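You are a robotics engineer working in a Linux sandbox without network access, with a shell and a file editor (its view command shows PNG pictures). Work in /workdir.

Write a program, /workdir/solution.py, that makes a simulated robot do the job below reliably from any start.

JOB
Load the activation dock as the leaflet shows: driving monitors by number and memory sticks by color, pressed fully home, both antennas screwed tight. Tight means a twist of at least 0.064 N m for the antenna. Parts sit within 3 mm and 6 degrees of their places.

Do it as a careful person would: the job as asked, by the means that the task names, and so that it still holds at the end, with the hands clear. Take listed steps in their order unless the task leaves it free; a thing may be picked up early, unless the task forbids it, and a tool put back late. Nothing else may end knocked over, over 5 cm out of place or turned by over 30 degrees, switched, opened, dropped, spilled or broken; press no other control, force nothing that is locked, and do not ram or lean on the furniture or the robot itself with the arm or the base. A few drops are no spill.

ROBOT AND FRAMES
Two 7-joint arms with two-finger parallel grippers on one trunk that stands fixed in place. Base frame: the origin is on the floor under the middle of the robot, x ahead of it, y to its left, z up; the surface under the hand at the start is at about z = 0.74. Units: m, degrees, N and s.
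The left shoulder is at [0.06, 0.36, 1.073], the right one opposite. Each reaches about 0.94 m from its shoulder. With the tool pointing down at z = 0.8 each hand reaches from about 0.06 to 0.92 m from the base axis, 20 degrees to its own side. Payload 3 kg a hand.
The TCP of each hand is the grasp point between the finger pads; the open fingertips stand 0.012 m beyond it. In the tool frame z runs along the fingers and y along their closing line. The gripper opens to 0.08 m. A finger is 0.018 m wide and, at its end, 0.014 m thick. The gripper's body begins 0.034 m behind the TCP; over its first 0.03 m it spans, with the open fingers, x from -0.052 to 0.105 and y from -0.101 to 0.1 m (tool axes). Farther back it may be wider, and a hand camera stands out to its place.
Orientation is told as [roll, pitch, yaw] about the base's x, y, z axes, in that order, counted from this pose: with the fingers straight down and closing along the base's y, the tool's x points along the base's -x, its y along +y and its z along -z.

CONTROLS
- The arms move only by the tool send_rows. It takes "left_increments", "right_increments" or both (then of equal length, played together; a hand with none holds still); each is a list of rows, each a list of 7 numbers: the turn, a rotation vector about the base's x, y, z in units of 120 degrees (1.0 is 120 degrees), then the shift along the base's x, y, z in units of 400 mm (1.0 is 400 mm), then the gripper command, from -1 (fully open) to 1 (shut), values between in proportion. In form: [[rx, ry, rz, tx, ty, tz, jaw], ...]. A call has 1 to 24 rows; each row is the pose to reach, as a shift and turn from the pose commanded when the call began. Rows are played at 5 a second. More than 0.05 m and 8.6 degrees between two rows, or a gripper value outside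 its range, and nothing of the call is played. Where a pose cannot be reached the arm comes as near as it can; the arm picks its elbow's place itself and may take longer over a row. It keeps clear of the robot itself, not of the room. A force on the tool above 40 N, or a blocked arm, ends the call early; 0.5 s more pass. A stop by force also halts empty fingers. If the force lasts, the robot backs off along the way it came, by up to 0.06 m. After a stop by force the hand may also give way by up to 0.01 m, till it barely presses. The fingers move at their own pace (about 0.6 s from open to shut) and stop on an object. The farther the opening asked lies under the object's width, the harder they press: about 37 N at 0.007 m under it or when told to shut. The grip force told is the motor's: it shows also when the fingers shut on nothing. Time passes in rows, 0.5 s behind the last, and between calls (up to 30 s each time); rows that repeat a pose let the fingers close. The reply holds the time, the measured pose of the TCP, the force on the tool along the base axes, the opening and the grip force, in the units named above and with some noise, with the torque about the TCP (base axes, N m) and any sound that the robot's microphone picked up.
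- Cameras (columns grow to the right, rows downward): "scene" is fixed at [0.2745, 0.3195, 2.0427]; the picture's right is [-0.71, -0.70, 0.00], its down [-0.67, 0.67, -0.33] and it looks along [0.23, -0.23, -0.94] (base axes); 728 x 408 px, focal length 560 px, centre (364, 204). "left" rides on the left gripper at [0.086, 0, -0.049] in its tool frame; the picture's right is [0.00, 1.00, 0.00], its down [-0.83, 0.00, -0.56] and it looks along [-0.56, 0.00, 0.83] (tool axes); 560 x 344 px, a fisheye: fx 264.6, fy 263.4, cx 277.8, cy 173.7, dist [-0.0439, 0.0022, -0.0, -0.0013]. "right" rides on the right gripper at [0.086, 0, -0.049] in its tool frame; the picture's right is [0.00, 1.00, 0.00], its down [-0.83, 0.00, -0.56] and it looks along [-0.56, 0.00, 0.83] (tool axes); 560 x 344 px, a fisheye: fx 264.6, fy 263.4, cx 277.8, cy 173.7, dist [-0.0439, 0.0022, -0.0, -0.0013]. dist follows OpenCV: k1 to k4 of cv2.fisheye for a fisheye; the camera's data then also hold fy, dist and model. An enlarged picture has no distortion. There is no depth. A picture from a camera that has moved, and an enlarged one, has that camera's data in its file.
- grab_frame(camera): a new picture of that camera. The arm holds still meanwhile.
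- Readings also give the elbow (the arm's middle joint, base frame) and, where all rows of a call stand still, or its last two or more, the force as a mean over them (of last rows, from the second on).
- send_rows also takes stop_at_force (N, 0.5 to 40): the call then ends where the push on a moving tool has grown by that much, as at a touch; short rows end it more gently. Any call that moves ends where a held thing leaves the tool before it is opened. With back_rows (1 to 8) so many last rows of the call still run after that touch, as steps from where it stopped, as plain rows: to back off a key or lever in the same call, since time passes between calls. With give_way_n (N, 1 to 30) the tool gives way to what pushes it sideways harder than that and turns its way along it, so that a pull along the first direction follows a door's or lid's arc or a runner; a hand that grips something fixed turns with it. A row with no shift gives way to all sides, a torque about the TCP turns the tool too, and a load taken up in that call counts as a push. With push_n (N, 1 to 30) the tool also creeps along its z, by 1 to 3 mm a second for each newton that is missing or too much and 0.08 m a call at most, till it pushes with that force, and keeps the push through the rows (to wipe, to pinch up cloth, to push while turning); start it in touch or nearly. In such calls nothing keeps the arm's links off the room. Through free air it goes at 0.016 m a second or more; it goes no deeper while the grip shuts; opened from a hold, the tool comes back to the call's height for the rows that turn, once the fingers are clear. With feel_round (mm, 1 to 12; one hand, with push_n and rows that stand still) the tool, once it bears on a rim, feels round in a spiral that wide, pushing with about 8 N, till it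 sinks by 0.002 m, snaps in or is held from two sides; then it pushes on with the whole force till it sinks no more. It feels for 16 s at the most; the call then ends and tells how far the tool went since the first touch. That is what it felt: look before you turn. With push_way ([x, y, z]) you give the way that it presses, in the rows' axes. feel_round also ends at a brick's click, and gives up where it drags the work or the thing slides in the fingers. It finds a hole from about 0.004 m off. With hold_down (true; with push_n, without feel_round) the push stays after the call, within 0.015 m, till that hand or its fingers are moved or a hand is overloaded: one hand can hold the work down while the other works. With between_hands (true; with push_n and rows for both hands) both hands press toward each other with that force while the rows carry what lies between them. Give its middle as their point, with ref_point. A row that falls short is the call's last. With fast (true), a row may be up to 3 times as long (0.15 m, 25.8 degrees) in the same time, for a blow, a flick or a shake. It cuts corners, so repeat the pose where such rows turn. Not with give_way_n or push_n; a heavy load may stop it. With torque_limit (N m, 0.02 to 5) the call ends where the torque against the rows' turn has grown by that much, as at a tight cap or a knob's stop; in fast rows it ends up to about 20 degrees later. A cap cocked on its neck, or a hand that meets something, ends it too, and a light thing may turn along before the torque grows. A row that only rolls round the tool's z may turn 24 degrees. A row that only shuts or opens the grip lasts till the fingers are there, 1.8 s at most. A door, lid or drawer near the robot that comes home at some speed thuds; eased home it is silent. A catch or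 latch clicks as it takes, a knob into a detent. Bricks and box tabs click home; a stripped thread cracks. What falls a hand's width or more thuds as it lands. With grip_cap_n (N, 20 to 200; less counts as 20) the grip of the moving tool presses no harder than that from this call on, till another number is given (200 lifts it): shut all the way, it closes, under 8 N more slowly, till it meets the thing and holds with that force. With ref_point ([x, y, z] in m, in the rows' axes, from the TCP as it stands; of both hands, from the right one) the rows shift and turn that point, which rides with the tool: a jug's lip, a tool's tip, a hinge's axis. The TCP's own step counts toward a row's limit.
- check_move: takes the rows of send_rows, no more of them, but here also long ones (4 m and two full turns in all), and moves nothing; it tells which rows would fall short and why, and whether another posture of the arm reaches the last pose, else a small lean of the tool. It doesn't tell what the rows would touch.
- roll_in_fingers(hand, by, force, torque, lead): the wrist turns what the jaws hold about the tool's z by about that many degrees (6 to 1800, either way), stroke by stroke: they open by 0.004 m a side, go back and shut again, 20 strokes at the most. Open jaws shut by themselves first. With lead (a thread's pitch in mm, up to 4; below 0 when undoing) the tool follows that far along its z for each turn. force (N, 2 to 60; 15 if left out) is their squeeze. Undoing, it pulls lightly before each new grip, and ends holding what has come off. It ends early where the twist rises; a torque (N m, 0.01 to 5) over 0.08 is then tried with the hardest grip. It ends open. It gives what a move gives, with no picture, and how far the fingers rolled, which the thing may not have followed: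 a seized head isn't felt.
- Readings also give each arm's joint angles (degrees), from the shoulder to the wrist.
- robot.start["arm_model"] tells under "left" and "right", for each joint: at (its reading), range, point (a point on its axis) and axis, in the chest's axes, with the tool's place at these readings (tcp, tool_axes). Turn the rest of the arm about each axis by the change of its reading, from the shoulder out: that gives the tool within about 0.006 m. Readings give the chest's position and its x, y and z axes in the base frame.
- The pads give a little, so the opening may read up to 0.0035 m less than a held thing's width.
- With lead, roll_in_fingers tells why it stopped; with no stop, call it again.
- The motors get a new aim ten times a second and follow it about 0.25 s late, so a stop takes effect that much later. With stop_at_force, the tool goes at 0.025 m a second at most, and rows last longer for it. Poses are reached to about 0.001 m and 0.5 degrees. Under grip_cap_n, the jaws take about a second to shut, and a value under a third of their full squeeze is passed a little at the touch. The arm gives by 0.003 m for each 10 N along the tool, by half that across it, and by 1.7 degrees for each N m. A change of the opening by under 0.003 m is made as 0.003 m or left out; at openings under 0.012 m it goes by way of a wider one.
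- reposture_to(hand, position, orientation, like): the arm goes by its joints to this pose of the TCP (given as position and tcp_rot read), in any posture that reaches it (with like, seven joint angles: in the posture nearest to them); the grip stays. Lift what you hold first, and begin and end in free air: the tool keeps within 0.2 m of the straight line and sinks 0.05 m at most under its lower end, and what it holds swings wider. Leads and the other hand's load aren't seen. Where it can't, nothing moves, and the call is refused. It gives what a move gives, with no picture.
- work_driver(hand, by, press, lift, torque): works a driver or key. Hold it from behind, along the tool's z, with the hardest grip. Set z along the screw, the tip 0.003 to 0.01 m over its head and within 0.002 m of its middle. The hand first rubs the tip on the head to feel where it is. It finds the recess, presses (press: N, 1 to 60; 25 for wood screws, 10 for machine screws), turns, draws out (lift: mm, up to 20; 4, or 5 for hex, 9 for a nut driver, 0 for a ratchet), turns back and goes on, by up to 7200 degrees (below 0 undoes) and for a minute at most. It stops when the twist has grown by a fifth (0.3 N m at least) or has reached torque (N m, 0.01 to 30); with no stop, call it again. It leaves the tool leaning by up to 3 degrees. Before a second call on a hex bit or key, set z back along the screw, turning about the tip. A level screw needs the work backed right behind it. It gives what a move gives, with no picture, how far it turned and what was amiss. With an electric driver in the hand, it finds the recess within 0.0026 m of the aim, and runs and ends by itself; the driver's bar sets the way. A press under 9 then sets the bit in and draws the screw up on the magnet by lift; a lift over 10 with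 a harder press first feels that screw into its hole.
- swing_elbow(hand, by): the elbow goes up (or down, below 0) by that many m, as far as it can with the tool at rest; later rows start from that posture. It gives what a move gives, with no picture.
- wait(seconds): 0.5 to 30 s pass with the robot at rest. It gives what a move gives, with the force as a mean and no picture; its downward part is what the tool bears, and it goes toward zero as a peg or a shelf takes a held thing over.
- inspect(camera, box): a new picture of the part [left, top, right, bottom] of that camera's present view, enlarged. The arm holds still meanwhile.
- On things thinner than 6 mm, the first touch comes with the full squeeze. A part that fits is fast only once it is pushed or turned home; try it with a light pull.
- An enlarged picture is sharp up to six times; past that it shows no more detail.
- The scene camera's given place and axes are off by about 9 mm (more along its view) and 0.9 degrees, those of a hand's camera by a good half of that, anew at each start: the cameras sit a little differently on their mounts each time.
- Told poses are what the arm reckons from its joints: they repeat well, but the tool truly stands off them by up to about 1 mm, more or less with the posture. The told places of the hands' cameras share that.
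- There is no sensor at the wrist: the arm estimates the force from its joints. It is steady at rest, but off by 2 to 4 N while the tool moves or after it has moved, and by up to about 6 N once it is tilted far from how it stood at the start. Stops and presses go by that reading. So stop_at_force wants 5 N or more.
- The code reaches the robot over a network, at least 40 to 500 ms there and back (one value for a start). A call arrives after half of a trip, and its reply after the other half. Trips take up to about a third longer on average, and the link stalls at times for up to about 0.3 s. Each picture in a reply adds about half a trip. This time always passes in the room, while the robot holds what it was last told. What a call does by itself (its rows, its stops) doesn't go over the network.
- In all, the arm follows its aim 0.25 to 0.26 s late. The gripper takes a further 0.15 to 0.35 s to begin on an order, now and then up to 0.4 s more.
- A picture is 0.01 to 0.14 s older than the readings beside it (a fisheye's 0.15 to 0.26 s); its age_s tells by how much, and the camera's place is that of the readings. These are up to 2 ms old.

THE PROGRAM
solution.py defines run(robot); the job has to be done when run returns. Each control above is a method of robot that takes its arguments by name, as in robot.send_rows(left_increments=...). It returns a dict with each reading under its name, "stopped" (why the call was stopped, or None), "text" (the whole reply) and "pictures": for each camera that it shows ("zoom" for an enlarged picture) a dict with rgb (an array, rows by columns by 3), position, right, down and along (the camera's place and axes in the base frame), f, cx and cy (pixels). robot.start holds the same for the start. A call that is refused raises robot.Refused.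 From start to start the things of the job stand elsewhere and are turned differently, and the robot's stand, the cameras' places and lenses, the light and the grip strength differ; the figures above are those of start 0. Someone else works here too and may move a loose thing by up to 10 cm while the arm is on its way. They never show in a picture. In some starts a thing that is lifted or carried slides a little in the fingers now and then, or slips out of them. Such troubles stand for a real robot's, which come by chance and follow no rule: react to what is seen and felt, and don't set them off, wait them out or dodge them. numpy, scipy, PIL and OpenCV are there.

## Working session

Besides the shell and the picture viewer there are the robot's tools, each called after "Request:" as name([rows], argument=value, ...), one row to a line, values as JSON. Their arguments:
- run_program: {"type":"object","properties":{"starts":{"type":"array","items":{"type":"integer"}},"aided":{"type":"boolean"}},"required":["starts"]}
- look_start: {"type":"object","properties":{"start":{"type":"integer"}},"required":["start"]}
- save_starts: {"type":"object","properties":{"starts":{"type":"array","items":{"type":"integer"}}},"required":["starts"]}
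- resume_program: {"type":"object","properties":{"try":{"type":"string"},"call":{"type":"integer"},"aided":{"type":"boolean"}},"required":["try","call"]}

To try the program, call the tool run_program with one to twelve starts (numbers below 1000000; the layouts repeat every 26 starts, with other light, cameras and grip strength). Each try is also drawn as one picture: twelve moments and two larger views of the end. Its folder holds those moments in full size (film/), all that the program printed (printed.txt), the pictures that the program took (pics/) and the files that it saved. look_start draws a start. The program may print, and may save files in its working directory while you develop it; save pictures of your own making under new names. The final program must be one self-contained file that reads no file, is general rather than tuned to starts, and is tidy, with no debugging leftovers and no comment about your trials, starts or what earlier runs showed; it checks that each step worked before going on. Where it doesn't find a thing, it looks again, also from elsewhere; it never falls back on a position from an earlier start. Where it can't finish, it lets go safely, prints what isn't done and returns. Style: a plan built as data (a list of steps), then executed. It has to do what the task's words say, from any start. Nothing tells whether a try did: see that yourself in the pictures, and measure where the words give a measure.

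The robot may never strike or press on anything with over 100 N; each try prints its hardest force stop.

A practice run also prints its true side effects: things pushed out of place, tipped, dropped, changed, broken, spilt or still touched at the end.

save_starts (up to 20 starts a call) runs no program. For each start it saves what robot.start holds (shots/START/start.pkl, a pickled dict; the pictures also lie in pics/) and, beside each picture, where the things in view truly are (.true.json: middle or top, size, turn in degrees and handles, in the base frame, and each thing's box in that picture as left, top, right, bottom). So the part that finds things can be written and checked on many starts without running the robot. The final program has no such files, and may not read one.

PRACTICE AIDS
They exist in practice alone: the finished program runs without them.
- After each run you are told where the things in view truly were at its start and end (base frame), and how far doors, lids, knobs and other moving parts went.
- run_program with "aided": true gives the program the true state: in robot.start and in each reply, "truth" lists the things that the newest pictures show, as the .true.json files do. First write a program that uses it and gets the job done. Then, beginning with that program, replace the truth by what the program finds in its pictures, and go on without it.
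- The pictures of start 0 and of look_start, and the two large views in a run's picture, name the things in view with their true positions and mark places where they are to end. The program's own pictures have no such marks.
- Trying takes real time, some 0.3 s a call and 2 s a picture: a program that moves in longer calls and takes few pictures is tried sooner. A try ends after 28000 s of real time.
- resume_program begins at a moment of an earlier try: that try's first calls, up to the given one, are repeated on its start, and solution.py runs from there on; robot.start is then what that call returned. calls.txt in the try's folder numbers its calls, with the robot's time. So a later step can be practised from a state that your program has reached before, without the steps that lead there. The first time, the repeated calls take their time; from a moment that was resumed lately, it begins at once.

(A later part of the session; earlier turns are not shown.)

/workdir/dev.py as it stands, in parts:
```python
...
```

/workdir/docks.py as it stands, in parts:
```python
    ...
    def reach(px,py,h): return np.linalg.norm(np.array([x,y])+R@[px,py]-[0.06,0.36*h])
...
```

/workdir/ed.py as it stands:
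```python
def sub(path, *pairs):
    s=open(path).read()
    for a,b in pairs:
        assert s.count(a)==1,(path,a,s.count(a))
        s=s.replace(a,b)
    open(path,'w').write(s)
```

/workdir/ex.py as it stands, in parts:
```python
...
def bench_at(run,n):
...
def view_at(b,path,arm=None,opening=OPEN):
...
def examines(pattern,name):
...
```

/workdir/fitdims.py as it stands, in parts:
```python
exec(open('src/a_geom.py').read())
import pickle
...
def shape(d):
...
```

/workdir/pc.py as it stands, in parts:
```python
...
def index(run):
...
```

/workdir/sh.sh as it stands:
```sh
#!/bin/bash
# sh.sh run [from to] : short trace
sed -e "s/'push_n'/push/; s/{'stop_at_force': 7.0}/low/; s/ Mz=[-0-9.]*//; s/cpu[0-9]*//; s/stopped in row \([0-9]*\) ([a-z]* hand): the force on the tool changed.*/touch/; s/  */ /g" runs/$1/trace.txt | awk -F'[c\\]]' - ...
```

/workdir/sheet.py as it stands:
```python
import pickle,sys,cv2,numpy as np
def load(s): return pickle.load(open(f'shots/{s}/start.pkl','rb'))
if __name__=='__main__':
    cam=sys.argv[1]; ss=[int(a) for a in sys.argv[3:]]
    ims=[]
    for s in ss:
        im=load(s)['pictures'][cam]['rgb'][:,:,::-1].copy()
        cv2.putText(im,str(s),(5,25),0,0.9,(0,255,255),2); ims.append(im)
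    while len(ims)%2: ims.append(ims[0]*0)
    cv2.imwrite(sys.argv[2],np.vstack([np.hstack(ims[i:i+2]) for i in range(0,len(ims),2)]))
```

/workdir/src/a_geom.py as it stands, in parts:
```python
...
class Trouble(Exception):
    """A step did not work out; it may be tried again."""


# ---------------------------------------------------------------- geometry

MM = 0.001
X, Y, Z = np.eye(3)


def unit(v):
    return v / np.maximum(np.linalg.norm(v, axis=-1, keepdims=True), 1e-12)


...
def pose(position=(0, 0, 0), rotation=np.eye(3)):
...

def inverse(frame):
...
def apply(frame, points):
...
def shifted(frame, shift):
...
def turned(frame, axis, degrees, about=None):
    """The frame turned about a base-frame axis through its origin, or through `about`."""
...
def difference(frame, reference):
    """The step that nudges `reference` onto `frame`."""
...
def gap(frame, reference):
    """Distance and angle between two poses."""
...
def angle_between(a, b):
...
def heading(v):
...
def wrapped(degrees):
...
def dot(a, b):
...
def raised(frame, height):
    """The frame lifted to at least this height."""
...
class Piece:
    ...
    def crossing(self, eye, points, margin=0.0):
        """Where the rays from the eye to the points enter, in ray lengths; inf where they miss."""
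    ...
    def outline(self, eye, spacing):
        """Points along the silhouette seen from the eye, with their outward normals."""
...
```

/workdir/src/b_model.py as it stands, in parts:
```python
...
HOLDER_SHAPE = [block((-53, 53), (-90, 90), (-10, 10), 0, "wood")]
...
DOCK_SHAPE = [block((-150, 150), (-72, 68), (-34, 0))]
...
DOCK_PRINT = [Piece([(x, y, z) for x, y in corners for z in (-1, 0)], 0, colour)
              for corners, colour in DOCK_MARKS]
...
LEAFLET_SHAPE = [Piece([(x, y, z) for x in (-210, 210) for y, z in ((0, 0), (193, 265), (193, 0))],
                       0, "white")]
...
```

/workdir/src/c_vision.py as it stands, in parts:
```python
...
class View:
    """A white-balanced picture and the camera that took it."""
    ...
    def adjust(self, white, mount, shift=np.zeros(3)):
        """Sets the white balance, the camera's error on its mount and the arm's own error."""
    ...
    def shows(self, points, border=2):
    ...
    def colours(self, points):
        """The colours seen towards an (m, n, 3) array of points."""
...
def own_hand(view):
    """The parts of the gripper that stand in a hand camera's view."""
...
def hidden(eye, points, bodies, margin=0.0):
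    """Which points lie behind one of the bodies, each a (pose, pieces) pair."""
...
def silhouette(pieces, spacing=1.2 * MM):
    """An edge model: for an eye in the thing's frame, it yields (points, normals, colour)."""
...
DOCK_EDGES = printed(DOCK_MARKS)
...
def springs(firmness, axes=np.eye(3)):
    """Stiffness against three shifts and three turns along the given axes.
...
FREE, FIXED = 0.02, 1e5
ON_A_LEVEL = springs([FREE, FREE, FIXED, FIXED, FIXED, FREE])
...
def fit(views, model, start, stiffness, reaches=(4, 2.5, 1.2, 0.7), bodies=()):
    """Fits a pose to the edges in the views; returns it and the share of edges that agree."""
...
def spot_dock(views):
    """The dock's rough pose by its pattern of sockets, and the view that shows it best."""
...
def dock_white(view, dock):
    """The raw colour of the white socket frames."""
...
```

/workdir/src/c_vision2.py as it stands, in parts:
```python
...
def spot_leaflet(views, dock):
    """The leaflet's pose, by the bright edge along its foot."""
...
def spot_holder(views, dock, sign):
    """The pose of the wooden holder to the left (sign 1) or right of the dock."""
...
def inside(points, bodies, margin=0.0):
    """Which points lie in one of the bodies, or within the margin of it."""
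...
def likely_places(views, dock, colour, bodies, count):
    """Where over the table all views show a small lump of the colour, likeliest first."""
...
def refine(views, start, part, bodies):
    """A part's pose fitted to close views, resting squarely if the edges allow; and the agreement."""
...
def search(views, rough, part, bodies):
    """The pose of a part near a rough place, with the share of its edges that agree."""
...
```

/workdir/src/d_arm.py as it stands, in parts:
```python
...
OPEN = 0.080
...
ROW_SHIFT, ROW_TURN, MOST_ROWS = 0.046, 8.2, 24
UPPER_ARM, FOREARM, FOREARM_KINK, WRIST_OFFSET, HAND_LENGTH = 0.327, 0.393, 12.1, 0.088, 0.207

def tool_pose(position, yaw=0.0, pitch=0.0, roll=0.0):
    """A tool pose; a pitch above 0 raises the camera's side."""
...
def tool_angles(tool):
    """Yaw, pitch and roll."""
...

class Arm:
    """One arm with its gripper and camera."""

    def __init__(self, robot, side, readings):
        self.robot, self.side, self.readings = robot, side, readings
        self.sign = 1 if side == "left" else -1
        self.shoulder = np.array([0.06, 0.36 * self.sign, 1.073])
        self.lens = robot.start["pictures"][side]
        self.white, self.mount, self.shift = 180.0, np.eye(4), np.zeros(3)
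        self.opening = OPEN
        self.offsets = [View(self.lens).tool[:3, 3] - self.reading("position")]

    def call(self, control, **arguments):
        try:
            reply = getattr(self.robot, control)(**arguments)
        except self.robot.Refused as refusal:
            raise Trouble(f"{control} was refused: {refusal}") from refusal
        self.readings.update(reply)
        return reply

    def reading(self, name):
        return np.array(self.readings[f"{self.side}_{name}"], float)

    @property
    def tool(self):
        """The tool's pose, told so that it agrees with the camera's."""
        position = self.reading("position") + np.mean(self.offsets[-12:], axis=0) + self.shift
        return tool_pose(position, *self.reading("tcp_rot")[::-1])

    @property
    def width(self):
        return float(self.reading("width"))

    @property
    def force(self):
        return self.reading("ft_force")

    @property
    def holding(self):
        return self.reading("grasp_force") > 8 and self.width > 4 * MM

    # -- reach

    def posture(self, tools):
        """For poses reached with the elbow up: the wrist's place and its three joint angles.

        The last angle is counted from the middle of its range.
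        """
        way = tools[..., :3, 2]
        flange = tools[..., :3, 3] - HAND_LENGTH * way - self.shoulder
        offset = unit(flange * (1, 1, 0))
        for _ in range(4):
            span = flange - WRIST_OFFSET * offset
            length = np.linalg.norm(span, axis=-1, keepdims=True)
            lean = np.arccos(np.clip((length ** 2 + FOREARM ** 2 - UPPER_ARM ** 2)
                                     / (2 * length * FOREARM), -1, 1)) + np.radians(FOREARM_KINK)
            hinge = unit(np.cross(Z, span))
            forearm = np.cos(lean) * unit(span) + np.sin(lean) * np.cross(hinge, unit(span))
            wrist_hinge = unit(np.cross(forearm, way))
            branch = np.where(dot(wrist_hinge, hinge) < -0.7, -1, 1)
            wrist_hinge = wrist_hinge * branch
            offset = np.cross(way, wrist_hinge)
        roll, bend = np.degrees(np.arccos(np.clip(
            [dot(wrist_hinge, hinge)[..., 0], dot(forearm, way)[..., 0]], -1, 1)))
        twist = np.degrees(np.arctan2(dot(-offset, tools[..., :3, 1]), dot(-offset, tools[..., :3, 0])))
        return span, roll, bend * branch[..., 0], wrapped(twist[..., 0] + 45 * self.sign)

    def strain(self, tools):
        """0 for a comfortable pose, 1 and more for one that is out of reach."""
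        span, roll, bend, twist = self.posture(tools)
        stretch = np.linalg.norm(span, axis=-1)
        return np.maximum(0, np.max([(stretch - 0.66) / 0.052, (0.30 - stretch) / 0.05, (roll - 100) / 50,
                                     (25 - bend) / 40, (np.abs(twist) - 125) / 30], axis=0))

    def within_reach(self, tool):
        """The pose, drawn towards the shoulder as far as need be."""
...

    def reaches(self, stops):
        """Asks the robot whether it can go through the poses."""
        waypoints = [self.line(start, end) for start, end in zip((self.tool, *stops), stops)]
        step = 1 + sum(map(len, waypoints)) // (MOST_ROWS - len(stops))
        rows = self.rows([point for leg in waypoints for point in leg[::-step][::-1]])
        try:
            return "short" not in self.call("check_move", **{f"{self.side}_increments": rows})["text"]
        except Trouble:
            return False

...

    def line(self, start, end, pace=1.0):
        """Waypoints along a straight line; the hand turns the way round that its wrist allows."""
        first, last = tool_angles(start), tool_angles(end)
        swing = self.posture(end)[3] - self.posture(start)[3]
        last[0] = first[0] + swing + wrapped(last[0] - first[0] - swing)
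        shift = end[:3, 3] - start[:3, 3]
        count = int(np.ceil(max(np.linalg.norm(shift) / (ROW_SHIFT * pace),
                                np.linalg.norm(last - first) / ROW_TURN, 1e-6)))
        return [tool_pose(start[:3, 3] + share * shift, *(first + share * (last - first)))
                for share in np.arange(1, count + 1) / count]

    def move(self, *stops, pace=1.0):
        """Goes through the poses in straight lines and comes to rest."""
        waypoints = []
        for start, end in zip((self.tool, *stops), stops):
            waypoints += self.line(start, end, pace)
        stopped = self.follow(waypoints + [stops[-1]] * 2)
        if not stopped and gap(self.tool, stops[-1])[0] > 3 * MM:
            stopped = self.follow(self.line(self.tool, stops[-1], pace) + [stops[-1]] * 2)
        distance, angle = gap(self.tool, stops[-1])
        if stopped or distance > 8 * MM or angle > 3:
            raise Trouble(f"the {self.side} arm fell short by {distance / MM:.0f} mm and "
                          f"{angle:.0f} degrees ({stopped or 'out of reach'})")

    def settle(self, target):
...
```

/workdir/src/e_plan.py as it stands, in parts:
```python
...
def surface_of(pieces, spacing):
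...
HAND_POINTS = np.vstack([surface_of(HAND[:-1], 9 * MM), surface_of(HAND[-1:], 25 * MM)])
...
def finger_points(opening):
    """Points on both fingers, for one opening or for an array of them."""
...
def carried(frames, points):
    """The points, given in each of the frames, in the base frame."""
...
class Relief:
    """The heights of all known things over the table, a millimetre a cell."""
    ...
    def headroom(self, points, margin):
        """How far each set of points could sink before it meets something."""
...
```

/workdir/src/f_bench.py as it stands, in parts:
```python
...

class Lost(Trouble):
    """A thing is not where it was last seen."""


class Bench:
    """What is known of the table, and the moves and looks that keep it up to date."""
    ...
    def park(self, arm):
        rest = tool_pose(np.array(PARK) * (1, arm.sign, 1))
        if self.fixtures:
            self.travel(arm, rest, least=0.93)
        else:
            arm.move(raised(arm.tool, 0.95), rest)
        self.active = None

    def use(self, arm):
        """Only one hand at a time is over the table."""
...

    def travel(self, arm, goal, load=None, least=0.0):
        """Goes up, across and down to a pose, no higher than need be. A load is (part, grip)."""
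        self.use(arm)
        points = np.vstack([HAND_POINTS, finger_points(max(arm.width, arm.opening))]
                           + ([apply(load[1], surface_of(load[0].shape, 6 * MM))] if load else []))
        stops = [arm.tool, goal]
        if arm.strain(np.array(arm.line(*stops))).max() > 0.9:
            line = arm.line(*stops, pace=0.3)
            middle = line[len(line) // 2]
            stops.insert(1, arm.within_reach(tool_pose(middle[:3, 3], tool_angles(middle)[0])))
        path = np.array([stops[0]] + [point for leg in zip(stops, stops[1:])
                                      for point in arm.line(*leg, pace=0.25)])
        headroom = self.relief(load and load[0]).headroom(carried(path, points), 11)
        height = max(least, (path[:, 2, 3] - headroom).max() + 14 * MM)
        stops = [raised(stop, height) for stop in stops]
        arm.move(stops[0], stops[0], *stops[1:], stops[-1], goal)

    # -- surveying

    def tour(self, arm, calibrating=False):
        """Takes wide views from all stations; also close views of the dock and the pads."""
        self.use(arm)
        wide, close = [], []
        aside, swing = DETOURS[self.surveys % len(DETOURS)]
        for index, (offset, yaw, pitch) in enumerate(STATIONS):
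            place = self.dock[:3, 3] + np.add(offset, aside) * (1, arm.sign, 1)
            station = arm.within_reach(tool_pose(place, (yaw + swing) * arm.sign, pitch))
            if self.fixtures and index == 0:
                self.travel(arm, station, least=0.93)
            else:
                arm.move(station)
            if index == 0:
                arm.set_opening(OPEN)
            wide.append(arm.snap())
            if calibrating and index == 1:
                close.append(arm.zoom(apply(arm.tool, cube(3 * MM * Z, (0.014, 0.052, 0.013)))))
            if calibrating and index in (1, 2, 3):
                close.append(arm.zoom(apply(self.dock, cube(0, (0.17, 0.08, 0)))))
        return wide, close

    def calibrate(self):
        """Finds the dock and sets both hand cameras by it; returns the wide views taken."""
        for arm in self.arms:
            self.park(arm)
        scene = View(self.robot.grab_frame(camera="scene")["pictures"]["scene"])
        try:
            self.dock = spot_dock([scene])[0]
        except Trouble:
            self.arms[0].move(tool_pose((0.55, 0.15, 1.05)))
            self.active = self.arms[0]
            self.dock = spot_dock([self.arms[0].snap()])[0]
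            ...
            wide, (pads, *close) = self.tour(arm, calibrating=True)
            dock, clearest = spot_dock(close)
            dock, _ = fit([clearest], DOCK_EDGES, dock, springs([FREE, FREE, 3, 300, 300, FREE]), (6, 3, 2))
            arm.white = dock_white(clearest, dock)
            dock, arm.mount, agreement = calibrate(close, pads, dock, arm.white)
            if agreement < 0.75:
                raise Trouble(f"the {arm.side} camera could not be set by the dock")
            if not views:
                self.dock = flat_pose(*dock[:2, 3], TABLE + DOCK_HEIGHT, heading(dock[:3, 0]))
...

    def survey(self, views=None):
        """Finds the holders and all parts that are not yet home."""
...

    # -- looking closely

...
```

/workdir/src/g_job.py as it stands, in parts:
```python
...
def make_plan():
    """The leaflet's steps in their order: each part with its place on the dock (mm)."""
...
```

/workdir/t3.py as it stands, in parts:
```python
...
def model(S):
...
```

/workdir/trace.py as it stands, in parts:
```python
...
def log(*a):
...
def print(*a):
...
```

View /workdir/v/a.png

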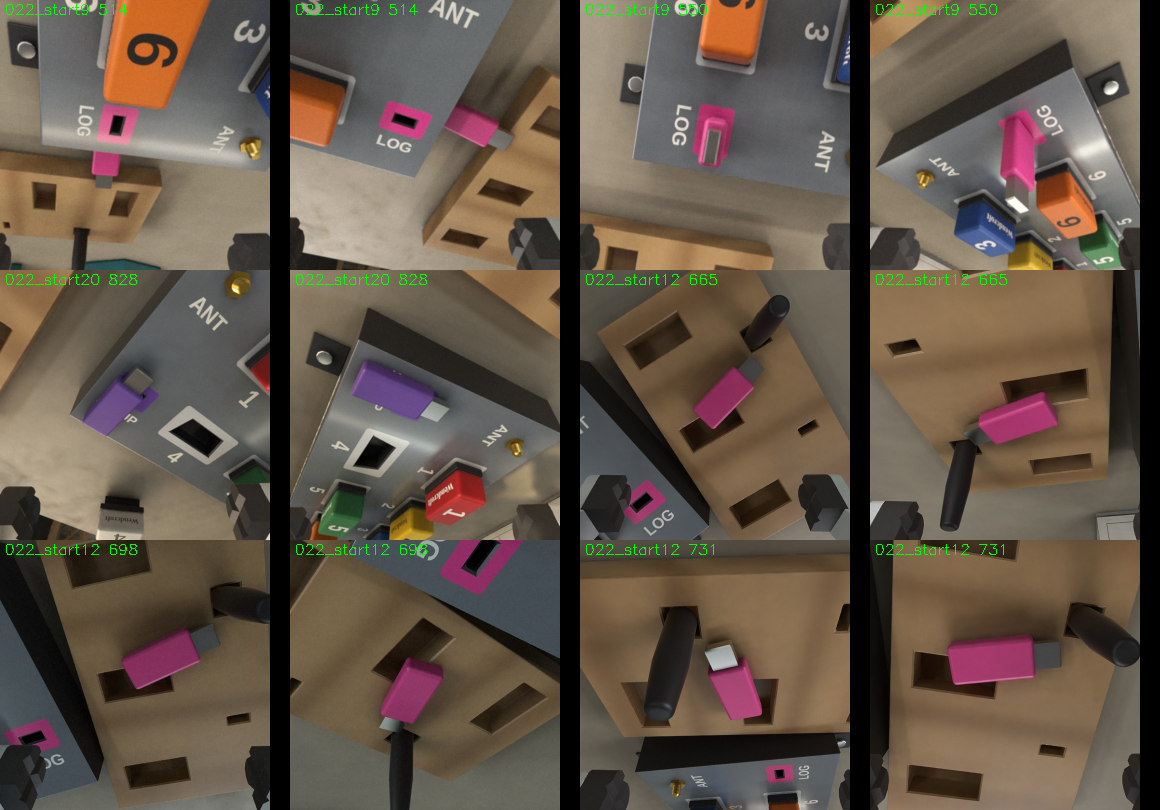

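```bash
cd /workdir; cat >> src/c_vision2.py <<'E'


def plug_contrast(views, frame, part, bodies):
    """How clearly the outline of a stick's metal plug shows, whatever lies behind it."""
    body, plug = part.shape
    clarity = []
    for view in views:
        eye = apply(inverse(frame), view.eye)
        points, normals = plug.outline(eye, 0.8 * MM)
        clear = np.isinf(body.crossing(eye, points, 1.5 * MM)) | (plug.crossing(eye, points) < 0)
        points, normals = apply(frame, points[clear]), normals[clear] @ frame[:3, :3].T
        seen = view.shows(points) & ~hidden(view.eye, points, [*own_hand(view), *bodies])
        if seen.sum() > 10:
            strip = points[seen, None] + np.arange(-5, 6)[None, :, None] * 0.4 * MM * normals[seen, None]
            profile = np.log(view.colours(strip) + 0.05)
            steps = np.linalg.norm(profile[:, 3:] - profile[:, :-3], axis=2).max(axis=1)
            clarity.append(np.percentile(steps, 30))
    return np.mean(clarity) if clarity else 0.0


def plug_end(views, frame, part, bodies):
    """A stick's pose with its plug at the right end; the coloured body alone does not tell."""
    flipped = turned(frame, frame[:3, 0], 180, apply(frame, part.shape[0].middle))
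    low, high = sorted((frame, flipped), key=lambda candidate: -candidate[2, 2])
    ratio = (plug_contrast(views, high, part, bodies) + 0.02) / max(plug_contrast(views, low, part, bodies) + 0.02,
                                                                    0.25 * (low[2, 2] > 0.7))
    return high if ratio > 1 else low
E
cat > t22.py <<'E'
from ex import *
U=[]
for run,n,b,part,views,c,t in examines('022_*','stick'):
    if run in('022_start3','022_start23') and n>500: continue
    bodies=b.bodies(part); f=refine(views,part.pose,part,bodies)[0]
    g=turned(f,f[:3,0],180,apply(f,part.shape[0].middle))
    if np.linalg.norm(g[:3,3]-c)<np.linalg.norm(f[:3,3]-c): f,g=g,f
    a=plug_contrast(views,f,part,bodies),plug_contrast(views,g,part,bodies)
    if t>10: print(run,n,t,np.round(a,2))
    else: U.append(a)
print(np.sort(np.array(U)[:,1]).round(2))
b=bench_at('022_start9',550); I=index('022_start9'); views=[view_at(b,I[k]) for k in sorted(k for k in I if k<=551)[-2:]]; part=b.parts[7]; bodies=b.bodies(part)
f,a=refine(views,part.pose,part,bodies); g=turned(f,f[:3,0],180,apply(f,part.shape[0].middle)); print(f[:3,3],a,plug_contrast(views,f,part,bodies),plug_contrast(views,g,part,bodies))
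E
python t22.py; W=330 ./sh.sh 022_start20 0 650 | grep -E "survey|antenna|PRINT" | cut -c1-330 | head -30
```

```text
022_start12 665 90.0 [0.3  0.08]
022_start12 698 90.0 [0.64 0.25]
022_start12 731 90.0 [0.38 0.26]
022_start20 828 90.0 [0.37 0.05]
022_start20 843 90.0 [0.48 0.09]
022_start20 858 90.0 [0.5  0.06]
022_start20 873 90.0 [0.52 0.09]
022_start9 514 113.0 [0.33 0.  ]
022_start9 749 90.0 [0.56 0.05]
[0.02 0.03 0.03 0.03 0.03 0.03 0.03 0.03 0.04 0.04 0.04 0.04 0.04 0.04 0.04 0.04 0.04 0.05 0.05 0.05 0.05 0.05 0.05 0.05 0.05 0.06 0.06 0.06 0.06 0.06 0.06 0.06 0.06 0.06 0.07 0.07 0.07 0.07 0.07
 0.07 0.08 0.08 0.08 0.08 0.08 0.08 0.08 0.09 0.09 0.09 0.11 0.12 0.13 0.13 0.13 0.15 0.24 0.26 0.35 0.73]
[ 0.7  -0.03  0.78] 0.7709706249562177 0.0 0.54266554
[49 c37] survey fix4 monitor 1:[551, -18, 752]l91 monitor 2:[842, 208, 751]l88 monitor 3:[832, -237, 751]l90 monitor 4:[575, 117, 752]l89 monitor 5:[788, 194, 751]l90 monitor 6:[639, -239, 768]l0 ple stick:[590, -282, 772]l1 ink stick:[640, 276, 772]l3 t antenna:[710, 273, 772]l3 t antenna:[657, -302, 774]l0 
[479 c273] PRINT the left arm fell short by 30 mm and 26 degrees (out of reach)
[530 c310] PRINT the left arm fell short by 32 mm and 65 degrees (out of reach)
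[535 c314] PRINT the left arm fell short by 70 mm and 45 degrees (out of reach)
[540 c318] PRINT the left arm fell short by 74 mm and 43 degrees (out of reach)
[544 c322] PRINT the left arm fell short by 76 mm and 43 degrees (out of reach)
[548 c326] PRINT the left arm fell short by 76 mm and 43 degrees (out of reach)
[553 c330] PRINT the left arm fell short by 76 mm and 43 degrees (out of reach)
[557 c334] PRINT the left arm fell short by 76 mm and 43 degrees (out of reach)
[562 c338] PRINT the left arm fell short by 76 mm and 43 degrees (out of reach)
[566 c342] PRINT the left arm fell short by 76 mm and 43 degrees (out of reach)
[570 c346] PRINT the left arm fell short by 76 mm and 43 degrees (out of reach)
[574 c350] PRINT the left arm fell short by 76 mm and 43 degrees (out of reach)
[579 c354] PRINT the left arm fell short by 76 mm and 43 degrees (out of reach)
[583 c358] PRINT the left arm fell short by 76 mm and 43 degrees (out of reach)
[587 c362] PRINT the left arm fell short by 76 mm and 43 degrees (out of reach)
[811 c505] PRINT there is no way to take the pink stick
[862 c535] survey fix4 monitor 4:[563, 32, 760]l1 ink stick:[640, 275, 773]l1 t antenna:[640, -247, 748]l60 t antenna:[658, -302, 776]l0 
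[912 c554] PRINT the left arm fell short by 82 mm and 1 degrees (out of reach)
[932 c568] PRINT there is no way to take the pink stick
[944 c577] PRINT the left arm fell short by 18 mm and 16 degrees (out of reach)
[957 c587] PRINT there is no way to take the pink stick
[970 c596] PRINT the left arm fell short by 20 mm and 17 degrees (out of reach)
[983 c606] PRINT there is no way to take the pink stick
[996 c615] PRINT the left arm fell short by 18 mm and 15 degrees (out of reach)
[1009 c625] PRINT there is no way to take the pink stick
[1025 c632] examine left antenna r a=0.54 [ 633.4 -250. 755.7] err=[-24.6 51. -22.3] tilt=76.7/0 misfit=[398.4 -51.3 76.7] 
[1025 c632] PRINT there is no way to take the left antenna
```

```bash
cd /workdir; python - <<'E'
from ed import sub
sub('src/a_geom.py',('''    """A step did not work out; it may be tried again."""
''','''    """A step did not work out; it may be tried again."""


class Lost(Trouble):
    """A thing is not where it was last seen."""


class OutOfReach(Trouble):
    """An arm could not follow its rows."""
'''))
sub('src/d_arm.py',
('''class Arm:
''','''class Chain:
    """An arm's seven joints (radians), for foreseeing where a move takes them."""

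    def __init__(self, model, chest):
        self.zero, self.ranges = np.radians(model["at"]), np.radians(model["range"])
        self.points, self.axes = chest + np.array(model["point"]), unit(np.array(model["axis"]))
        self.tool = pose(chest + np.array(model["tcp"]),
                         Rotation.from_matrix(np.transpose(model["tool_axes"])).as_matrix())

    def forward(self, joints):
        """The tool's pose, and how it moves with each joint."""
        frame, points, axes = np.eye(4), [], []
        rotations = Rotation.from_rotvec(self.axes * (joints - self.zero)[:, None]).as_matrix()
        for point, axis, rotation in zip(self.points, self.axes, rotations):
            points.append(apply(frame, point))
            axes.append(frame[:3, :3] @ axis)
            frame = frame @ pose(point - rotation @ point, rotation)
        tool = frame @ self.tool
        return tool, np.c_[np.cross(axes, tool[:3, 3] - points), axes].T

    def step(self, joints, target, free=np.ones(7)):
        """The least turn of the free joints towards a pose."""
        tool, jacobian = self.forward(joints)
        jacobian = jacobian * free
        step = jacobian.T @ np.linalg.solve(jacobian @ jacobian.T + 1e-4 * np.eye(6),
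                                            difference(target, tool))
        return step * min(1, 0.5 / (np.abs(step).max() + 1e-9))

    def room(self, joints):
        """Degrees to the nearest joint limit, or to a stretched elbow."""
        return np.degrees(min(*(joints - self.ranges[:, 0]), *(self.ranges[:, 1] - joints),
                              joints[3] - np.radians(STRETCHED)))


class Arm:
'''),
('''UPPER_ARM, FOREARM, FOREARM_KINK''','''STRETCHED = 30                               # the elbow's angle at which the arm is straight
UPPER_ARM, FOREARM, FOREARM_KINK'''),
('''        self.shoulder = np.array([0.06, 0.36 * self.sign, 1.073])
''','''        self.chain = Chain(robot.start["arm_model"][side], robot.start["chest position"])
        self.shoulder = self.chain.points[0]
'''),
('''        self.opening = OPEN
        self.offsets''','''        self.opening, self.stuck = OPEN, False
        self.offsets'''),
('''    @property
    def tool(self):
        """The tool's pose, told so that it agrees with the camera's."""
        position = self.reading("position") + np.mean(self.offsets[-12:], axis=0) + self.shift
        return tool_pose(position, *self.reading("tcp_rot")[::-1])
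''','''    @property
    def offset(self):
        """What to add to a told position so that it agrees with the camera's."""
        return np.mean(self.offsets[-12:], axis=0) + self.shift

    @property
    def tool(self):
        return tool_pose(self.reading("position") + self.offset, *self.reading("tcp_rot")[::-1])

    @property
    def joints(self):
        return np.radians(self.reading("joint angles"))
'''),
('''        roll, bend = np.degrees(np.arccos(np.clip(
            [dot(wrist_hinge, hinge)[..., 0], dot(forearm, way)[..., 0]], -1, 1)))
        twist = np.degrees(np.arctan2(dot(-offset, tools[..., :3, 1]), dot(-offset, tools[..., :3, 0])))
        return span, roll, bend * branch[..., 0], wrapped(twist[..., 0] + 45 * self.sign)
''','''        roll = np.arctan2(dot(np.cross(hinge, wrist_hinge), forearm), dot(wrist_hinge, hinge))
        bend = np.arccos(np.clip(dot(forearm, way), -1, 1)) * branch
        twist = np.arctan2(dot(-offset, tools[..., :3, 1]), dot(-offset, tools[..., :3, 0]))
        roll, bend, twist = np.degrees([roll, bend, twist])[..., 0]
        return span, roll, bend, wrapped(twist + 45 * self.sign)
'''),
('''        return np.maximum(0, np.max([(stretch - 0.66) / 0.052, (0.30 - stretch) / 0.05, (roll - 100) / 50,
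                                     (25 - bend) / 40, (np.abs(twist) - 125) / 30], axis=0))
''','''        strains = [(stretch - 0.66) / 0.052, (0.30 - stretch) / 0.05, (np.abs(roll) - 100) / 50,
                   (25 - bend) / 40, (np.abs(twist) - 125) / 30]
        return np.maximum(0, np.max(strains, axis=0))
'''))
s=open('src/d_arm.py').read(); a=s.index('    def reaches(self'); b=s.index('    def line(self')
s=s[:a]+'''    def elbow_up(self, tool):
        """The joints that reach a pose with the elbow straight up; None if there are none."""
        span, roll, bend, twist = self.posture(tool)
        stretch = np.linalg.norm(span)
        lean, fold = np.degrees(np.arccos(np.clip(
            [(UPPER_ARM ** 2 + stretch ** 2 - FOREARM ** 2) / (2 * UPPER_ARM * stretch),
             (stretch ** 2 - UPPER_ARM ** 2 - FOREARM ** 2) / (2 * UPPER_ARM * FOREARM)], -1, 1)))
        joints = np.radians([-self.sign * heading(span), angle_between(span, Z) - lean - UPPER_ARM_KINK, 0,
                             fold + STRAIGHT, -self.sign * roll, bend, self.sign * twist - 45])
        for _ in range(5):
            joints = joints + self.chain.step(joints, tool, free=np.arange(7) != 2)
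        reached = gap(self.chain.forward(joints)[0], tool)[0] < 3 * MM
        return joints if reached and self.chain.room(joints) > 0 else None

    def drift(self, joints, waypoints):
        """How far (degrees) rows would leave the arm from its elbow-up posture; inf if it sticks."""
        for waypoint in waypoints:
            step = self.chain.step(joints, waypoint)
            joints = joints + step
            if self.chain.room(joints) < 4 or np.abs(step).max() > 0.3:
                return np.inf
        wanted = self.elbow_up(waypoints[-1])
        return np.inf if wanted is None else np.degrees(np.abs(joints - wanted).max())

    # -- moving

    def follow(self, waypoints, **options):
        """Plays waypoints; returns why the robot stopped early, if it did."""
        jaw = float(np.clip(1 - 2 * self.opening / OPEN, -1, 1))
        for first in range(0, len(waypoints), MOST_ROWS):
            origin = waypoints[first - 1] if first else self.tool
            steps = (difference(point, origin) for point in waypoints[first:first + MOST_ROWS])
            rows = [[*map(float, np.degrees(step[3:]) / 120), *map(float, step[:3] / 0.4), jaw]
                    for step in steps]
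            reply = self.call("send_rows", **{f"{self.side}_increments": rows}, **options)
            self.stuck |= "out of reach" in reply["text"]
            if "left the tool" in (reply["stopped"] or ""):
                raise Lost(f"a part slipped out of the {self.side} hand")
            if reply["stopped"]:
                return reply["stopped"]
        return None

    def reposture(self, tool, joints):
        """Goes to a pose by the joints."""
        reply = self.call("reposture_to", hand=self.side, position=(tool[:3, 3] - self.offset).tolist(),
                          orientation=tool_angles(tool)[::-1].tolist(), like=np.degrees(joints).tolist())
        self.stuck = False
        if reply["stopped"]:
            raise Lost(f"the {self.side} arm stopped ({reply['stopped']})")

'''+s[b:]
s=s.replace('''STRETCHED = 30                               # the elbow's angle at which the arm is straight
UPPER_ARM, FOREARM, FOREARM_KINK, WRIST_OFFSET, HAND_LENGTH = 0.327, 0.393, 12.1, 0.088, 0.207
''','''UPPER_ARM, FOREARM, WRIST_OFFSET, HAND_LENGTH = 0.327, 0.393, 0.088, 0.207
UPPER_ARM_KINK, FOREARM_KINK = 14.6, 12.1
STRAIGHT = UPPER_ARM_KINK + FOREARM_KINK     # the elbow's reading when the arm is stretched
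''').replace("joints[3] - np.radians(STRETCHED)","joints[3] - np.radians(STRAIGHT + 8)")
open('src/d_arm.py','w').write(s)
sub('src/d_arm.py',('''        waypoints = []
        for start, end in zip((self.tool, *stops), stops):
            waypoints += self.line(start, end, pace)
        stopped = self.follow(waypoints + [stops[-1]] * 2)
        if not stopped and gap(self.tool, stops[-1])[0] > 3 * MM:
            stopped = self.follow(self.line(self.tool, stops[-1], pace) + [stops[-1]] * 2)
        distance, angle = gap(self.tool, stops[-1])
        if stopped or distance > 8 * MM or angle > 3:
            raise Trouble(f"the {self.side} arm fell short by {distance / MM:.0f} mm and "
                          f"{angle:.0f} degrees ({stopped or 'out of reach'})")
''','''        stopped = self.follow(self.path(self.tool, *stops, pace=pace) + [stops[-1]] * 2)
        if not stopped and 3 * MM < gap(self.tool, stops[-1])[0] < 20 * MM:
            stopped = self.follow(self.line(self.tool, stops[-1], pace) + [stops[-1]] * 2)
        if stopped:
            raise Lost(f"the {self.side} arm stopped ({stopped})")
        distance, angle = gap(self.tool, stops[-1])
        if distance > 8 * MM or angle > 3:
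            self.stuck = True
            raise OutOfReach(f"the {self.side} arm fell short by {distance / MM:.0f} mm "
                             f"and {angle:.0f} degrees")
'''),('''    def move(self, *stops''','''    def path(self, *stops, pace=1.0):
        return [point for leg in zip(stops, stops[1:]) for point in self.line(*leg, pace)]

    def move(self, *stops'''))
sub('src/f_bench.py',('''class Lost(Trouble):
    """A thing is not where it was last seen."""


''',''))
E
cat > t23.py <<'E'
from dev import *
from sheet import load
class Fake: pass
print(np.ptp([load(s)['chest position'] for s in range(26)],axis=0)*1000,np.ptp([load(s)['chest axes'] for s in range(26)],axis=0).max())
r=Fake(); r.start=load(0); rng=np.random.default_rng(0)
for side in('left','right'):
    a=Arm(r,side,dict(r.start)); bad=0;N=0;R=[];t0=time.time()
    while N<500:
        T=tool_pose((rng.uniform(.42,.9),a.sign*rng.uniform(-.3,.4),rng.uniform(.76,1)),rng.uniform(-180,180),rng.uniform(-66,66))
        if a.strain(T)>0.9: continue
        N+=1; q=a.elbow_up(T)
        if q is None:
            bad+=1; sp,ro,be,tw=a.posture(T)
            if bad<8: print(T[:3,3],tool_angles(T),np.linalg.norm(sp),ro,be,tw)
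        else: R.append(a.chain.room(q))
    print(side,bad,np.percentile(R,[0,1,5,50]),time.time()-t0)
E
python t23.py; grep -h -o "out of reach[^\"]\{0,60\}" -a runs/023_*/probe.pkl | sort | uniq -c
```

```text
[0.2 0.4 0.3] 0.0002
[0.51 0.22 0.78] [-26.69 -13.63  -0.  ] 0.3516955227057001 27.093875072078482 -6.365176782453457 59.914646929480625
[ 0.43 -0.02  0.88] [128.27  23.44   0.  ] 0.47376777941007636 4.774132436320266 12.307863010728251 -127.98913786510295
[0.45 0.27 0.9 ] [153.36  20.81   0.  ] 0.3179684800194066 -0.8152473681156832 7.643066168488611 -136.09328519876271
left 3 [ 0.01 12.36 15.23 42.79] 1.5830323696136475
[ 0.61 -0.07  0.83] [ 31.45 -27.27   0.  ] 0.45942244305011254 -28.935726516054796 -6.436330134573996 -67.73392878478558
[0.81 0.07 0.77] [-143.29   47.7     0.  ] 0.6958091031956759 111.51042924503363 5.904428156456578 -108.36710079586274
right 2 [ 8.03 13.08 17.4  41.45] 1.607374668121338
      1 out of reach, approached as far as the arm can: row 2 (row 2: the arm is
      1 out of reach, approached as far as the arm can: row 3 (row 3: the arm is
```

```bash
cd /workdir; python - <<'E'
from ed import sub
s=open('src/f_bench.py').read(); a=s.index('    def travel(self'); b=s.index('    # -- surveying')
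s=s[:a]+'''    def travel(self, arm, goal, load=None, least=0.0, slack=30):
        """Goes up, across and down to a pose, no higher than need be. A load is (part, grip).

        Where that would leave the arm over `slack` degrees from its elbow-up posture, it hops.
        """
        self.use(arm)
        relief = self.relief(load and load[0])
        points = np.vstack([HAND_POINTS, finger_points(max(arm.width, arm.opening))])
        if load:
            points = np.vstack([points, apply(load[1], surface_of(load[0].shape, 6 * MM))])
        line = arm.line(arm.tool, goal, pace=0.3)
        middle = line[len(line) // 2]
        bypass = arm.within_reach(tool_pose(middle[:3, 3], tool_angles(middle)[0]))
        for stops in ([arm.tool, goal], [arm.tool, bypass, goal]):
            path = np.array([stops[0], *arm.path(*stops, pace=0.25)])
            floor = (path[:, 2, 3] - relief.headroom(carried(path, points), 11)).max()
            stops = [raised(stop, max(least, floor + (22 if load else 14) * MM)) for stop in stops]
            if not arm.stuck and arm.drift(arm.path(arm.tool, *stops, goal, pace=0.4)) < slack:
                try:
                    return arm.move(stops[0], *stops, stops[-1], goal)
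                except OutOfReach:
                    break
        self.hop(arm, goal, lambda tools: relief.headroom(carried(np.array(tools), points), 11).min())

    def hop(self, arm, goal, headroom):
        """Rises, goes over by the joints into the elbow-up posture, and comes down to the pose."""
        upright = tool_pose(goal[:3, 3], tool_angles(goal)[0])
        for height, aim in itertools.product((0.9, 0.95, 1.0, 1.06), (goal, upright)):
            if arm.tool[2, 3] < height - 0.01:
                arm.follow(arm.line(arm.tool, raised(arm.tool, height)))
            over = arm.within_reach(raised(aim, height))
            joints = arm.elbow_up(over)
            if joints is None:
                continue
            swing = [arm.chain.forward(between)[0] for between in np.linspace(arm.joints, joints, 30)]
            if headroom(swing) < 0.045:
                continue
            try:
                arm.reposture(over, joints)
            except Refusal:
                continue
            path = np.array([over, *arm.line(over, goal, pace=0.25)])
            clear = headroom(path) > min(14 * MM, headroom([goal]) - MM)
            return arm.move(goal) if clear else arm.move(raised(goal, height), goal)
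        raise OutOfReach(f"the {arm.side} arm finds no way there")

'''+s[b:]
a=s.index('    def survey(self'); b=s.index('    # -- looking closely')
s=s[:a]+'''    def locate(self, views, part):
        """The pose of a part anywhere on the table; None if it is not to be seen."""
        bodies, found, best = self.bodies(), None, 0.3
        relief = Relief(bodies)
        for place in likely_places(views, self.dock, part.shape[0].colour, bodies, 6):
            frame, agreement = search([view for view in views if view.shows(place)], place, part, bodies)
            buried = inside(apply(frame, [part.shape[0].middle]), bodies, -MM)[0]
            afloat = relief.headroom(apply(frame, surface_of(part.shape, 5 * MM)), 5) > 9 * MM
            if agreement > best and not buried and not afloat:
                found, best = frame, agreement + 0.15
            if best > 0.6:
                break
        return found

    def survey(self, views=None):
        """Finds the holders, and all parts that are not where they were last seen."""
        if views is None:
            arms = sorted(self.arms, key=lambda arm: arm is not self.active)
            views = [view for arm in arms for view in self.tour(arm)[0]]
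        self.surveys += 1
        seen = {"dock": (self.dock, DOCK_SHAPE + DOCK_PRINT),
                "leaflet": (spot_leaflet(views, self.dock), LEAFLET_SHAPE),
                "left holder": (spot_holder(views, self.dock, 1), HOLDER_SHAPE),
                "right holder": (spot_holder(views, self.dock, -1), HOLDER_SHAPE)}
        self.fixtures.update((name, body) for name, body in seen.items() if body[0] is not None)
        missing = {part: part.pose for part in self.parts
                   if part not in self.done and not is_still_there(views, part, self.bodies(part))}
        for part in missing:
            part.pose = None
        for part in missing:
            part.pose = self.locate(views, part)
        for part, last_seen in missing.items():
            part.pose = last_seen if part.pose is None else part.pose
        twins = [part for part in missing if part.round and part.pose is not None]
        for part, frame in zip(twins, sorted((twin.pose for twin in twins), key=lambda f: -f[1, 3])):
            part.pose = frame

'''+s[b:]
open('src/f_bench.py','w').write(s)
sub('src/d_arm.py',('def drift(self, joints, waypoints):','def drift(self, waypoints):'),
('''        for waypoint in waypoints:
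            step = self.chain''','''        joints = self.joints
        for waypoint in waypoints:
            step = self.chain'''),
('raise Trouble(f"{control} was refused','raise Refusal(f"{control} was refused'))
sub('src/a_geom.py',('''class OutOfReach''','''class Refusal(Trouble):
    """The robot did not take a call."""


class OutOfReach'''))
sub('src/f_bench.py',
('''            if self.fixtures and index == 0:
                self.travel(arm, station, least=0.93)
''','''            if self.fixtures:
                self.travel(arm, station, least=0.92)
'''),
('''            dock, clearest = spot_dock(close)
            dock, _ = fit([clearest], DOCK_EDGES, dock, springs([FREE, FREE, 3, 300, 300, FREE]), (6, 3, 2))
            arm.white = dock_white(clearest, dock)
            dock, arm.mount, agreement = calibrate(close, pads, dock, arm.white)
            if agreement < 0.75:
                raise Trouble(f"the {arm.side} camera could not be set by the dock")
''','''            dock, arm.mount, arm.white = calibrate(close, pads)
'''))
E
cat >> src/c_vision2.py <<'E'


def is_still_there(views, part, bodies):
    """Whether wide views bear out the pose that a part was last known to have."""
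    if part.pose is None:
        return False
    frame, agreement = fit(views, silhouette(part.shape[:1]), part.pose, ON_A_LEVEL, (3, 2, 1.5), bodies)
    return agreement > 0.5 and gap(frame, part.pose)[0] < 4 * MM
E
cat > t24.py <<'E'
# replay surveys: pictures of each survey with the state before it
from ex import *
def wide_before(run,n,b):
    I=index(run); ks=[k for k in sorted(I) if k<=n+1 and re.search('left|right',I[k])][-12:]
    return [view_at(b,I[k],b.arms['right' in I[k]]) for k in ks]
if __name__=='__main__':
  for f in sorted(glob.glob('runs/022_*/trace.txt'))[int(sys.argv[1])::2]:
    run=f.split('/')[1]
    if run in('022_start7',): continue
    states=sorted(int(p.split('_')[-1][:-4]) for p in glob.glob(f'runs/{run}/state_*.pkl')); k=0
    for l in open(f):
        m=re.match(r'\[\d+ c(\d+)\] survey',l)
        if not m or int(m[1])<50 or k>1: continue
        k+=1; n=int(m[1]); b=bench_at(run,max(s for s in states if s<n)); V=wide_before(run,n,b); out=[]
        for p in b.parts:
            if p.pose is None: continue
            fr,a=fit(V,silhouette(p.shape[:1]),p.pose,ON_A_LEVEL,(3,2,1.5),b.bodies(p))
            away=shifted(p.pose,np.array([0.012,0.03,0])); a2=fit(V,silhouette(p.shape[:1]),away,ON_A_LEVEL,(3,2,1.5),b.bodies(p))[1]
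            out.append(f"{p.name[0]+p.name[-1]}{'*'*(p in b.done)}:{a:.2f}/{gap(fr,p.pose)[0]*1000:.0f}/{a2:.1f}")
        print(run[4:],n,*out,flush=True)
E
(python t24.py 0 > /tmp/a.txt 2>&1 & python t24.py 1 > /tmp/b.txt 2>&1; wait); cat /tmp/a.txt /tmp/b.txt
```

```text
start1 152 m1*:0.48/1/0.0 m2:0.74/1/0.1 m3:0.67/0/0.0 m4:0.51/0/0.0 m5:0.50/0/0.1 m6:0.74/0/0.1 pk:0.81/0/0.2 pk:0.60/0/0.1 la:0.69/0/0.1 ra:0.72/0/0.2
start1 187 m1*:0.53/0/0.1 m2:0.81/0/0.1 m3:0.64/0/0.0 m4:0.39/1/0.0 m5:0.49/0/0.0 m6:0.53/0/0.1 pk:0.61/1/0.1 pk:0.60/1/0.1 la:0.64/0/0.2 ra:0.66/0/0.2
start13 108 m1:0.56/5/0.0 m2:0.57/1/0.1 m3:0.45/0/0.1 m4:0.55/1/0.0 m5:0.53/0/0.1 m6:0.60/0/0.2 pk:0.68/1/0.0 pk:0.68/0/0.1 la:0.68/0/0.1 ra:0.60/1/0.0
start13 245 m1*:0.53/0/0.1 m2:0.00/0/0.0 m3:0.38/0/0.1 m4:0.56/1/0.0 m5:0.47/1/0.0 m6:0.57/0/0.2 pk:0.61/1/0.1 pk:0.60/1/0.1 la:0.61/1/0.1 ra:0.52/1/0.0
start20 535 m1*:0.47/1/0.1 m2*:0.51/1/0.0 m3*:0.38/0/0.1 m4:0.73/2/0.0 m5*:0.43/0/0.1 m6*:0.59/1/0.0 pk*:0.67/1/0.1 pk:0.62/1/0.0 la:0.74/1/0.3 ra:0.64/1/0.1
start23 296 m1*:0.54/1/0.0 m2*:0.61/2/0.0 m3*:0.47/1/0.1 m4:0.79/2/0.0 m5:0.11/15/0.0 m6:0.58/0/0.0 pk:0.51/0/0.0 pk:0.50/1/0.0 la:0.74/1/0.1 ra:0.71/0/0.0
start23 369 m1*:0.53/0/0.1 m2*:0.63/0/0.0 m3*:0.45/0/0.1 m4*:0.65/2/0.0 m5*:0.37/0/0.0 m6:0.16/8/0.0 pk:0.47/1/0.2 pk:0.57/1/0.0 la:0.58/2/0.1 ra:0.49/1/0.0
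start12 389 m1*:0.44/0/0.1 m2*:0.52/1/0.0 m3*:0.40/0/0.1 m4*:0.85/1/0.1 m5:0.00/0/0.0 m6:0.75/0/0.2 pk:0.70/0/0.2 pk:0.75/1/0.0 la:0.77/1/0.1 ra:0.75/0/0.0
start12 660 m1*:0.53/0/0.1 m2*:0.61/0/0.0 m3*:0.45/0/0.0 m4*:0.73/1/0.0 m5*:0.47/0/0.0 m6*:0.45/0/0.0 pk*:0.69/1/0.1 pk:0.01/2/0.0 la:0.69/1/0.1 ra:0.75/0/0.0
start6 104 m1:0.00/0/0.0 m2:0.56/0/0.0 m3:0.53/0/0.0 m4:0.43/1/0.0 m5:0.48/1/0.1 m6:0.56/0/0.1 pk:0.60/0/0.1 pk:0.65/1/0.1 la:0.76/1/0.1 ra:0.61/0/0.0
start6 228 m1*:0.49/0/0.1 m2:0.32/6/0.0 m3:0.49/0/0.0 m4:0.34/1/0.0 m5:0.41/1/0.1 m6:0.60/0/0.2 pk:0.53/0/0.3 pk:0.54/1/0.1 la:0.58/1/0.1 ra:0.55/0/0.1
start9 102 m1:0.65/1/0.0 m2:0.72/1/0.1 m3:0.64/0/0.0 m5:0.53/0/0.1 m6:0.69/0/0.0 pk:0.77/0/0.1 pk:0.73/0/0.3 la:0.60/0/0.1 ra:0.67/0/0.0
```

```bash
cd /workdir; python - <<'E'
from ed import sub
sub('src/c_vision2.py',("agreement > 0.5 and gap(frame, part.pose)[0] < 4 * MM","agreement > 0.33 and gap(frame, part.pose)[0] < 3 * MM"))
s=open('src/c_vision2.py').read(); a=s.index('def plug_contrast'); b=s.index('def is_still_there')
s=s[:a]+'''def contrast(view, points, normals, reach):
    """For each point of an outline, the sharpest change of any colour across it within reach."""
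    offsets = np.arange(-reach - 0.6 * MM, reach + 0.7 * MM, 0.3 * MM)
    profile = np.log(view.colours(points[:, None] + offsets[None, :, None] * normals[:, None]) + 0.05)
    return np.linalg.norm(profile[:, 4:] - profile[:, :-4], axis=2).max(axis=1)


def plug_clarity(view, frame, part, bodies):
    """How clearly the outline of a stick's metal plug shows, whatever lies behind it."""
    body, plug = part.shape
    eye = apply(inverse(frame), view.eye)
    points, normals = plug.outline(eye, 0.8 * MM)
    clear = np.isinf(body.crossing(eye, points, 1.5 * MM))
    points, normals = apply(frame, points[clear]), normals[clear] @ frame[:3, :3].T
    seen = view.shows(points) & ~hidden(view.eye, points, [*own_hand(view), *bodies])
    if seen.sum() < 10:
        return 0.0
    return np.percentile(contrast(view, points[seen], normals[seen], 1.4 * MM), 30)


def plug_end(views, frame, part, bodies):
    """A stick's pose with its plug at the right end; the coloured body alone does not tell."""
    flipped = turned(frame, frame[:3, 0], 180, apply(frame, part.shape[0].middle))
    low, high = sorted((frame, flipped), key=lambda candidate: -candidate[2, 2])
    if low[2, 2] > 0.9:
        return low
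    clarity = [sum(plug_clarity(view, end, part, bodies) for view in views) for end in (low, high)]
    return high if clarity[1] > clarity[0] else low


def sits_firmly(view, frame, part):
    """The share of a held part's outline that is seen where it should be, at its worse end."""
    outlines = list(silhouette(part.shape, 0.7 * MM)(apply(inverse(frame), view.eye)))
    points = apply(frame, np.vstack([outline[0] for outline in outlines]))
    normals = np.vstack([outline[1] for outline in outlines]) @ frame[:3, :3].T
    seen = view.shows(points, 8) & ~hidden(view.eye, points, own_hand(view), MM)
    ends = [seen & (normals @ view.camera[:3, 1] * side > 0.6) for side in (-1, 1)]
    return min((np.mean(contrast(view, points[end], normals[end], 0.6 * MM) > 0.15)
                for end in ends if end.sum() > 4), default=0.0)


'''+s[b:]
open('src/c_vision2.py','w').write(s)
E
cat > t25.py <<'E'
from ex import *
rng=np.random.default_rng(0)
def check(v,grip,part):
    start=v.tool@grip
    f,a=fit([v],silhouette(part.shape),start,springs([1,1,1,FIXED,FIXED,FIXED]),(2.5,1.5,1,0.7))
    return a,gap(f,start)[0]*1000,sits_firmly(v,f,part)
G=[];B=[]
for p in sorted(glob.glob('runs/022_*/grip_*.pkl')):
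    if 'start7' in p: continue
    d=pickle.load(open(p,'rb')); part=next(q for q,_ in make_plan() if q.name==d['name'])
    v=View(d['lens'],d['width']); v.adjust(d['white'],d['mount'],d['shift'])
    if (v.tool@d['grip'])[2,3]<0.8: continue
    r=check(v,d['grip'],part); G.append(r)
    if r[2]<0.75 or r[1]>1.5 or r[0]<0.55: print(p[9:],d['name'],np.round(r,2),'w%.0f'%(d['width']*1000),tool_angles(v.tool)[1].round())
    row=[]
    for sag,swing in ((-3,0),(-5,0),(-10,0),(0,8),(0,-8),(-3,15),(-3,-15),(0,30)):
        g=inverse(v.tool)@turned(shifted(v.tool@d['grip'],-sag*MM*Z),v.tool[:3,1],swing,v.tool[:3,3])
        a,s,e=check(v,g,part); row.append(e>0.5 and s<2.5)
    B.append((bool(part.number),part.round,*row))
print(len(G),np.percentile(G,[2,10,50,98],axis=0)); B=np.array(B,float)
for k in ((1,0),(0,0),(0,1)): print(k,B[(B[:,:2]==k).all(1),2:].mean(0))
E
python t25.py; python t22.py 2>&1 | tail -3
```

```text
start12/grip_212.pkl monitor 3 [0.41 0.3  1.  ] w46 24.0
start12/grip_76.pkl monitor 1 [0.42 0.2  1.  ] w46 8.0
start2/grip_373.pkl monitor 4 [0.62 0.18 0.52] w24 -0.0
start20/grip_808.pkl purple stick [0.   0.11 0.67] w19 1.0
start23/grip_419.pkl purple stick [0.43 0.41 1.  ] w9 32.0
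start25/grip_534.pkl right antenna [0.43 0.84 1.  ] w13 -2.0
start9/grip_116.pkl monitor 1 [0.56 0.43 0.48] w46 0.0
start9/grip_148.pkl monitor 2 [0.11 1.69 0.32] w45 0.0
start9/grip_387.pkl monitor 6 [0.49 0.25 1.  ] w24 -8.0
start9/grip_494.pkl pink stick [0.43 0.08 0.29] w9 -5.0
105 [[0.42 0.06 0.49]
 [0.61 0.16 1.  ]
 [0.83 0.34 1.  ]
 [1.   1.03 1.  ]]
(1, 0) [0.81 0.19 0.32 0.71 0.78 0.86 0.68 0.75]
(0, 0) [0.19 0.04 0.   0.85 0.7  0.52 0.   0.63]
(0, 1) [0.79 0.42 1.   0.79 0.79 0.89 0.84 0.32]
    a=plug_contrast(views,f,part,bodies),plug_contrast(views,g,part,bodies)
      ^^^^^^^^^^^^^
NameError: name 'plug_contrast' is not defined
```

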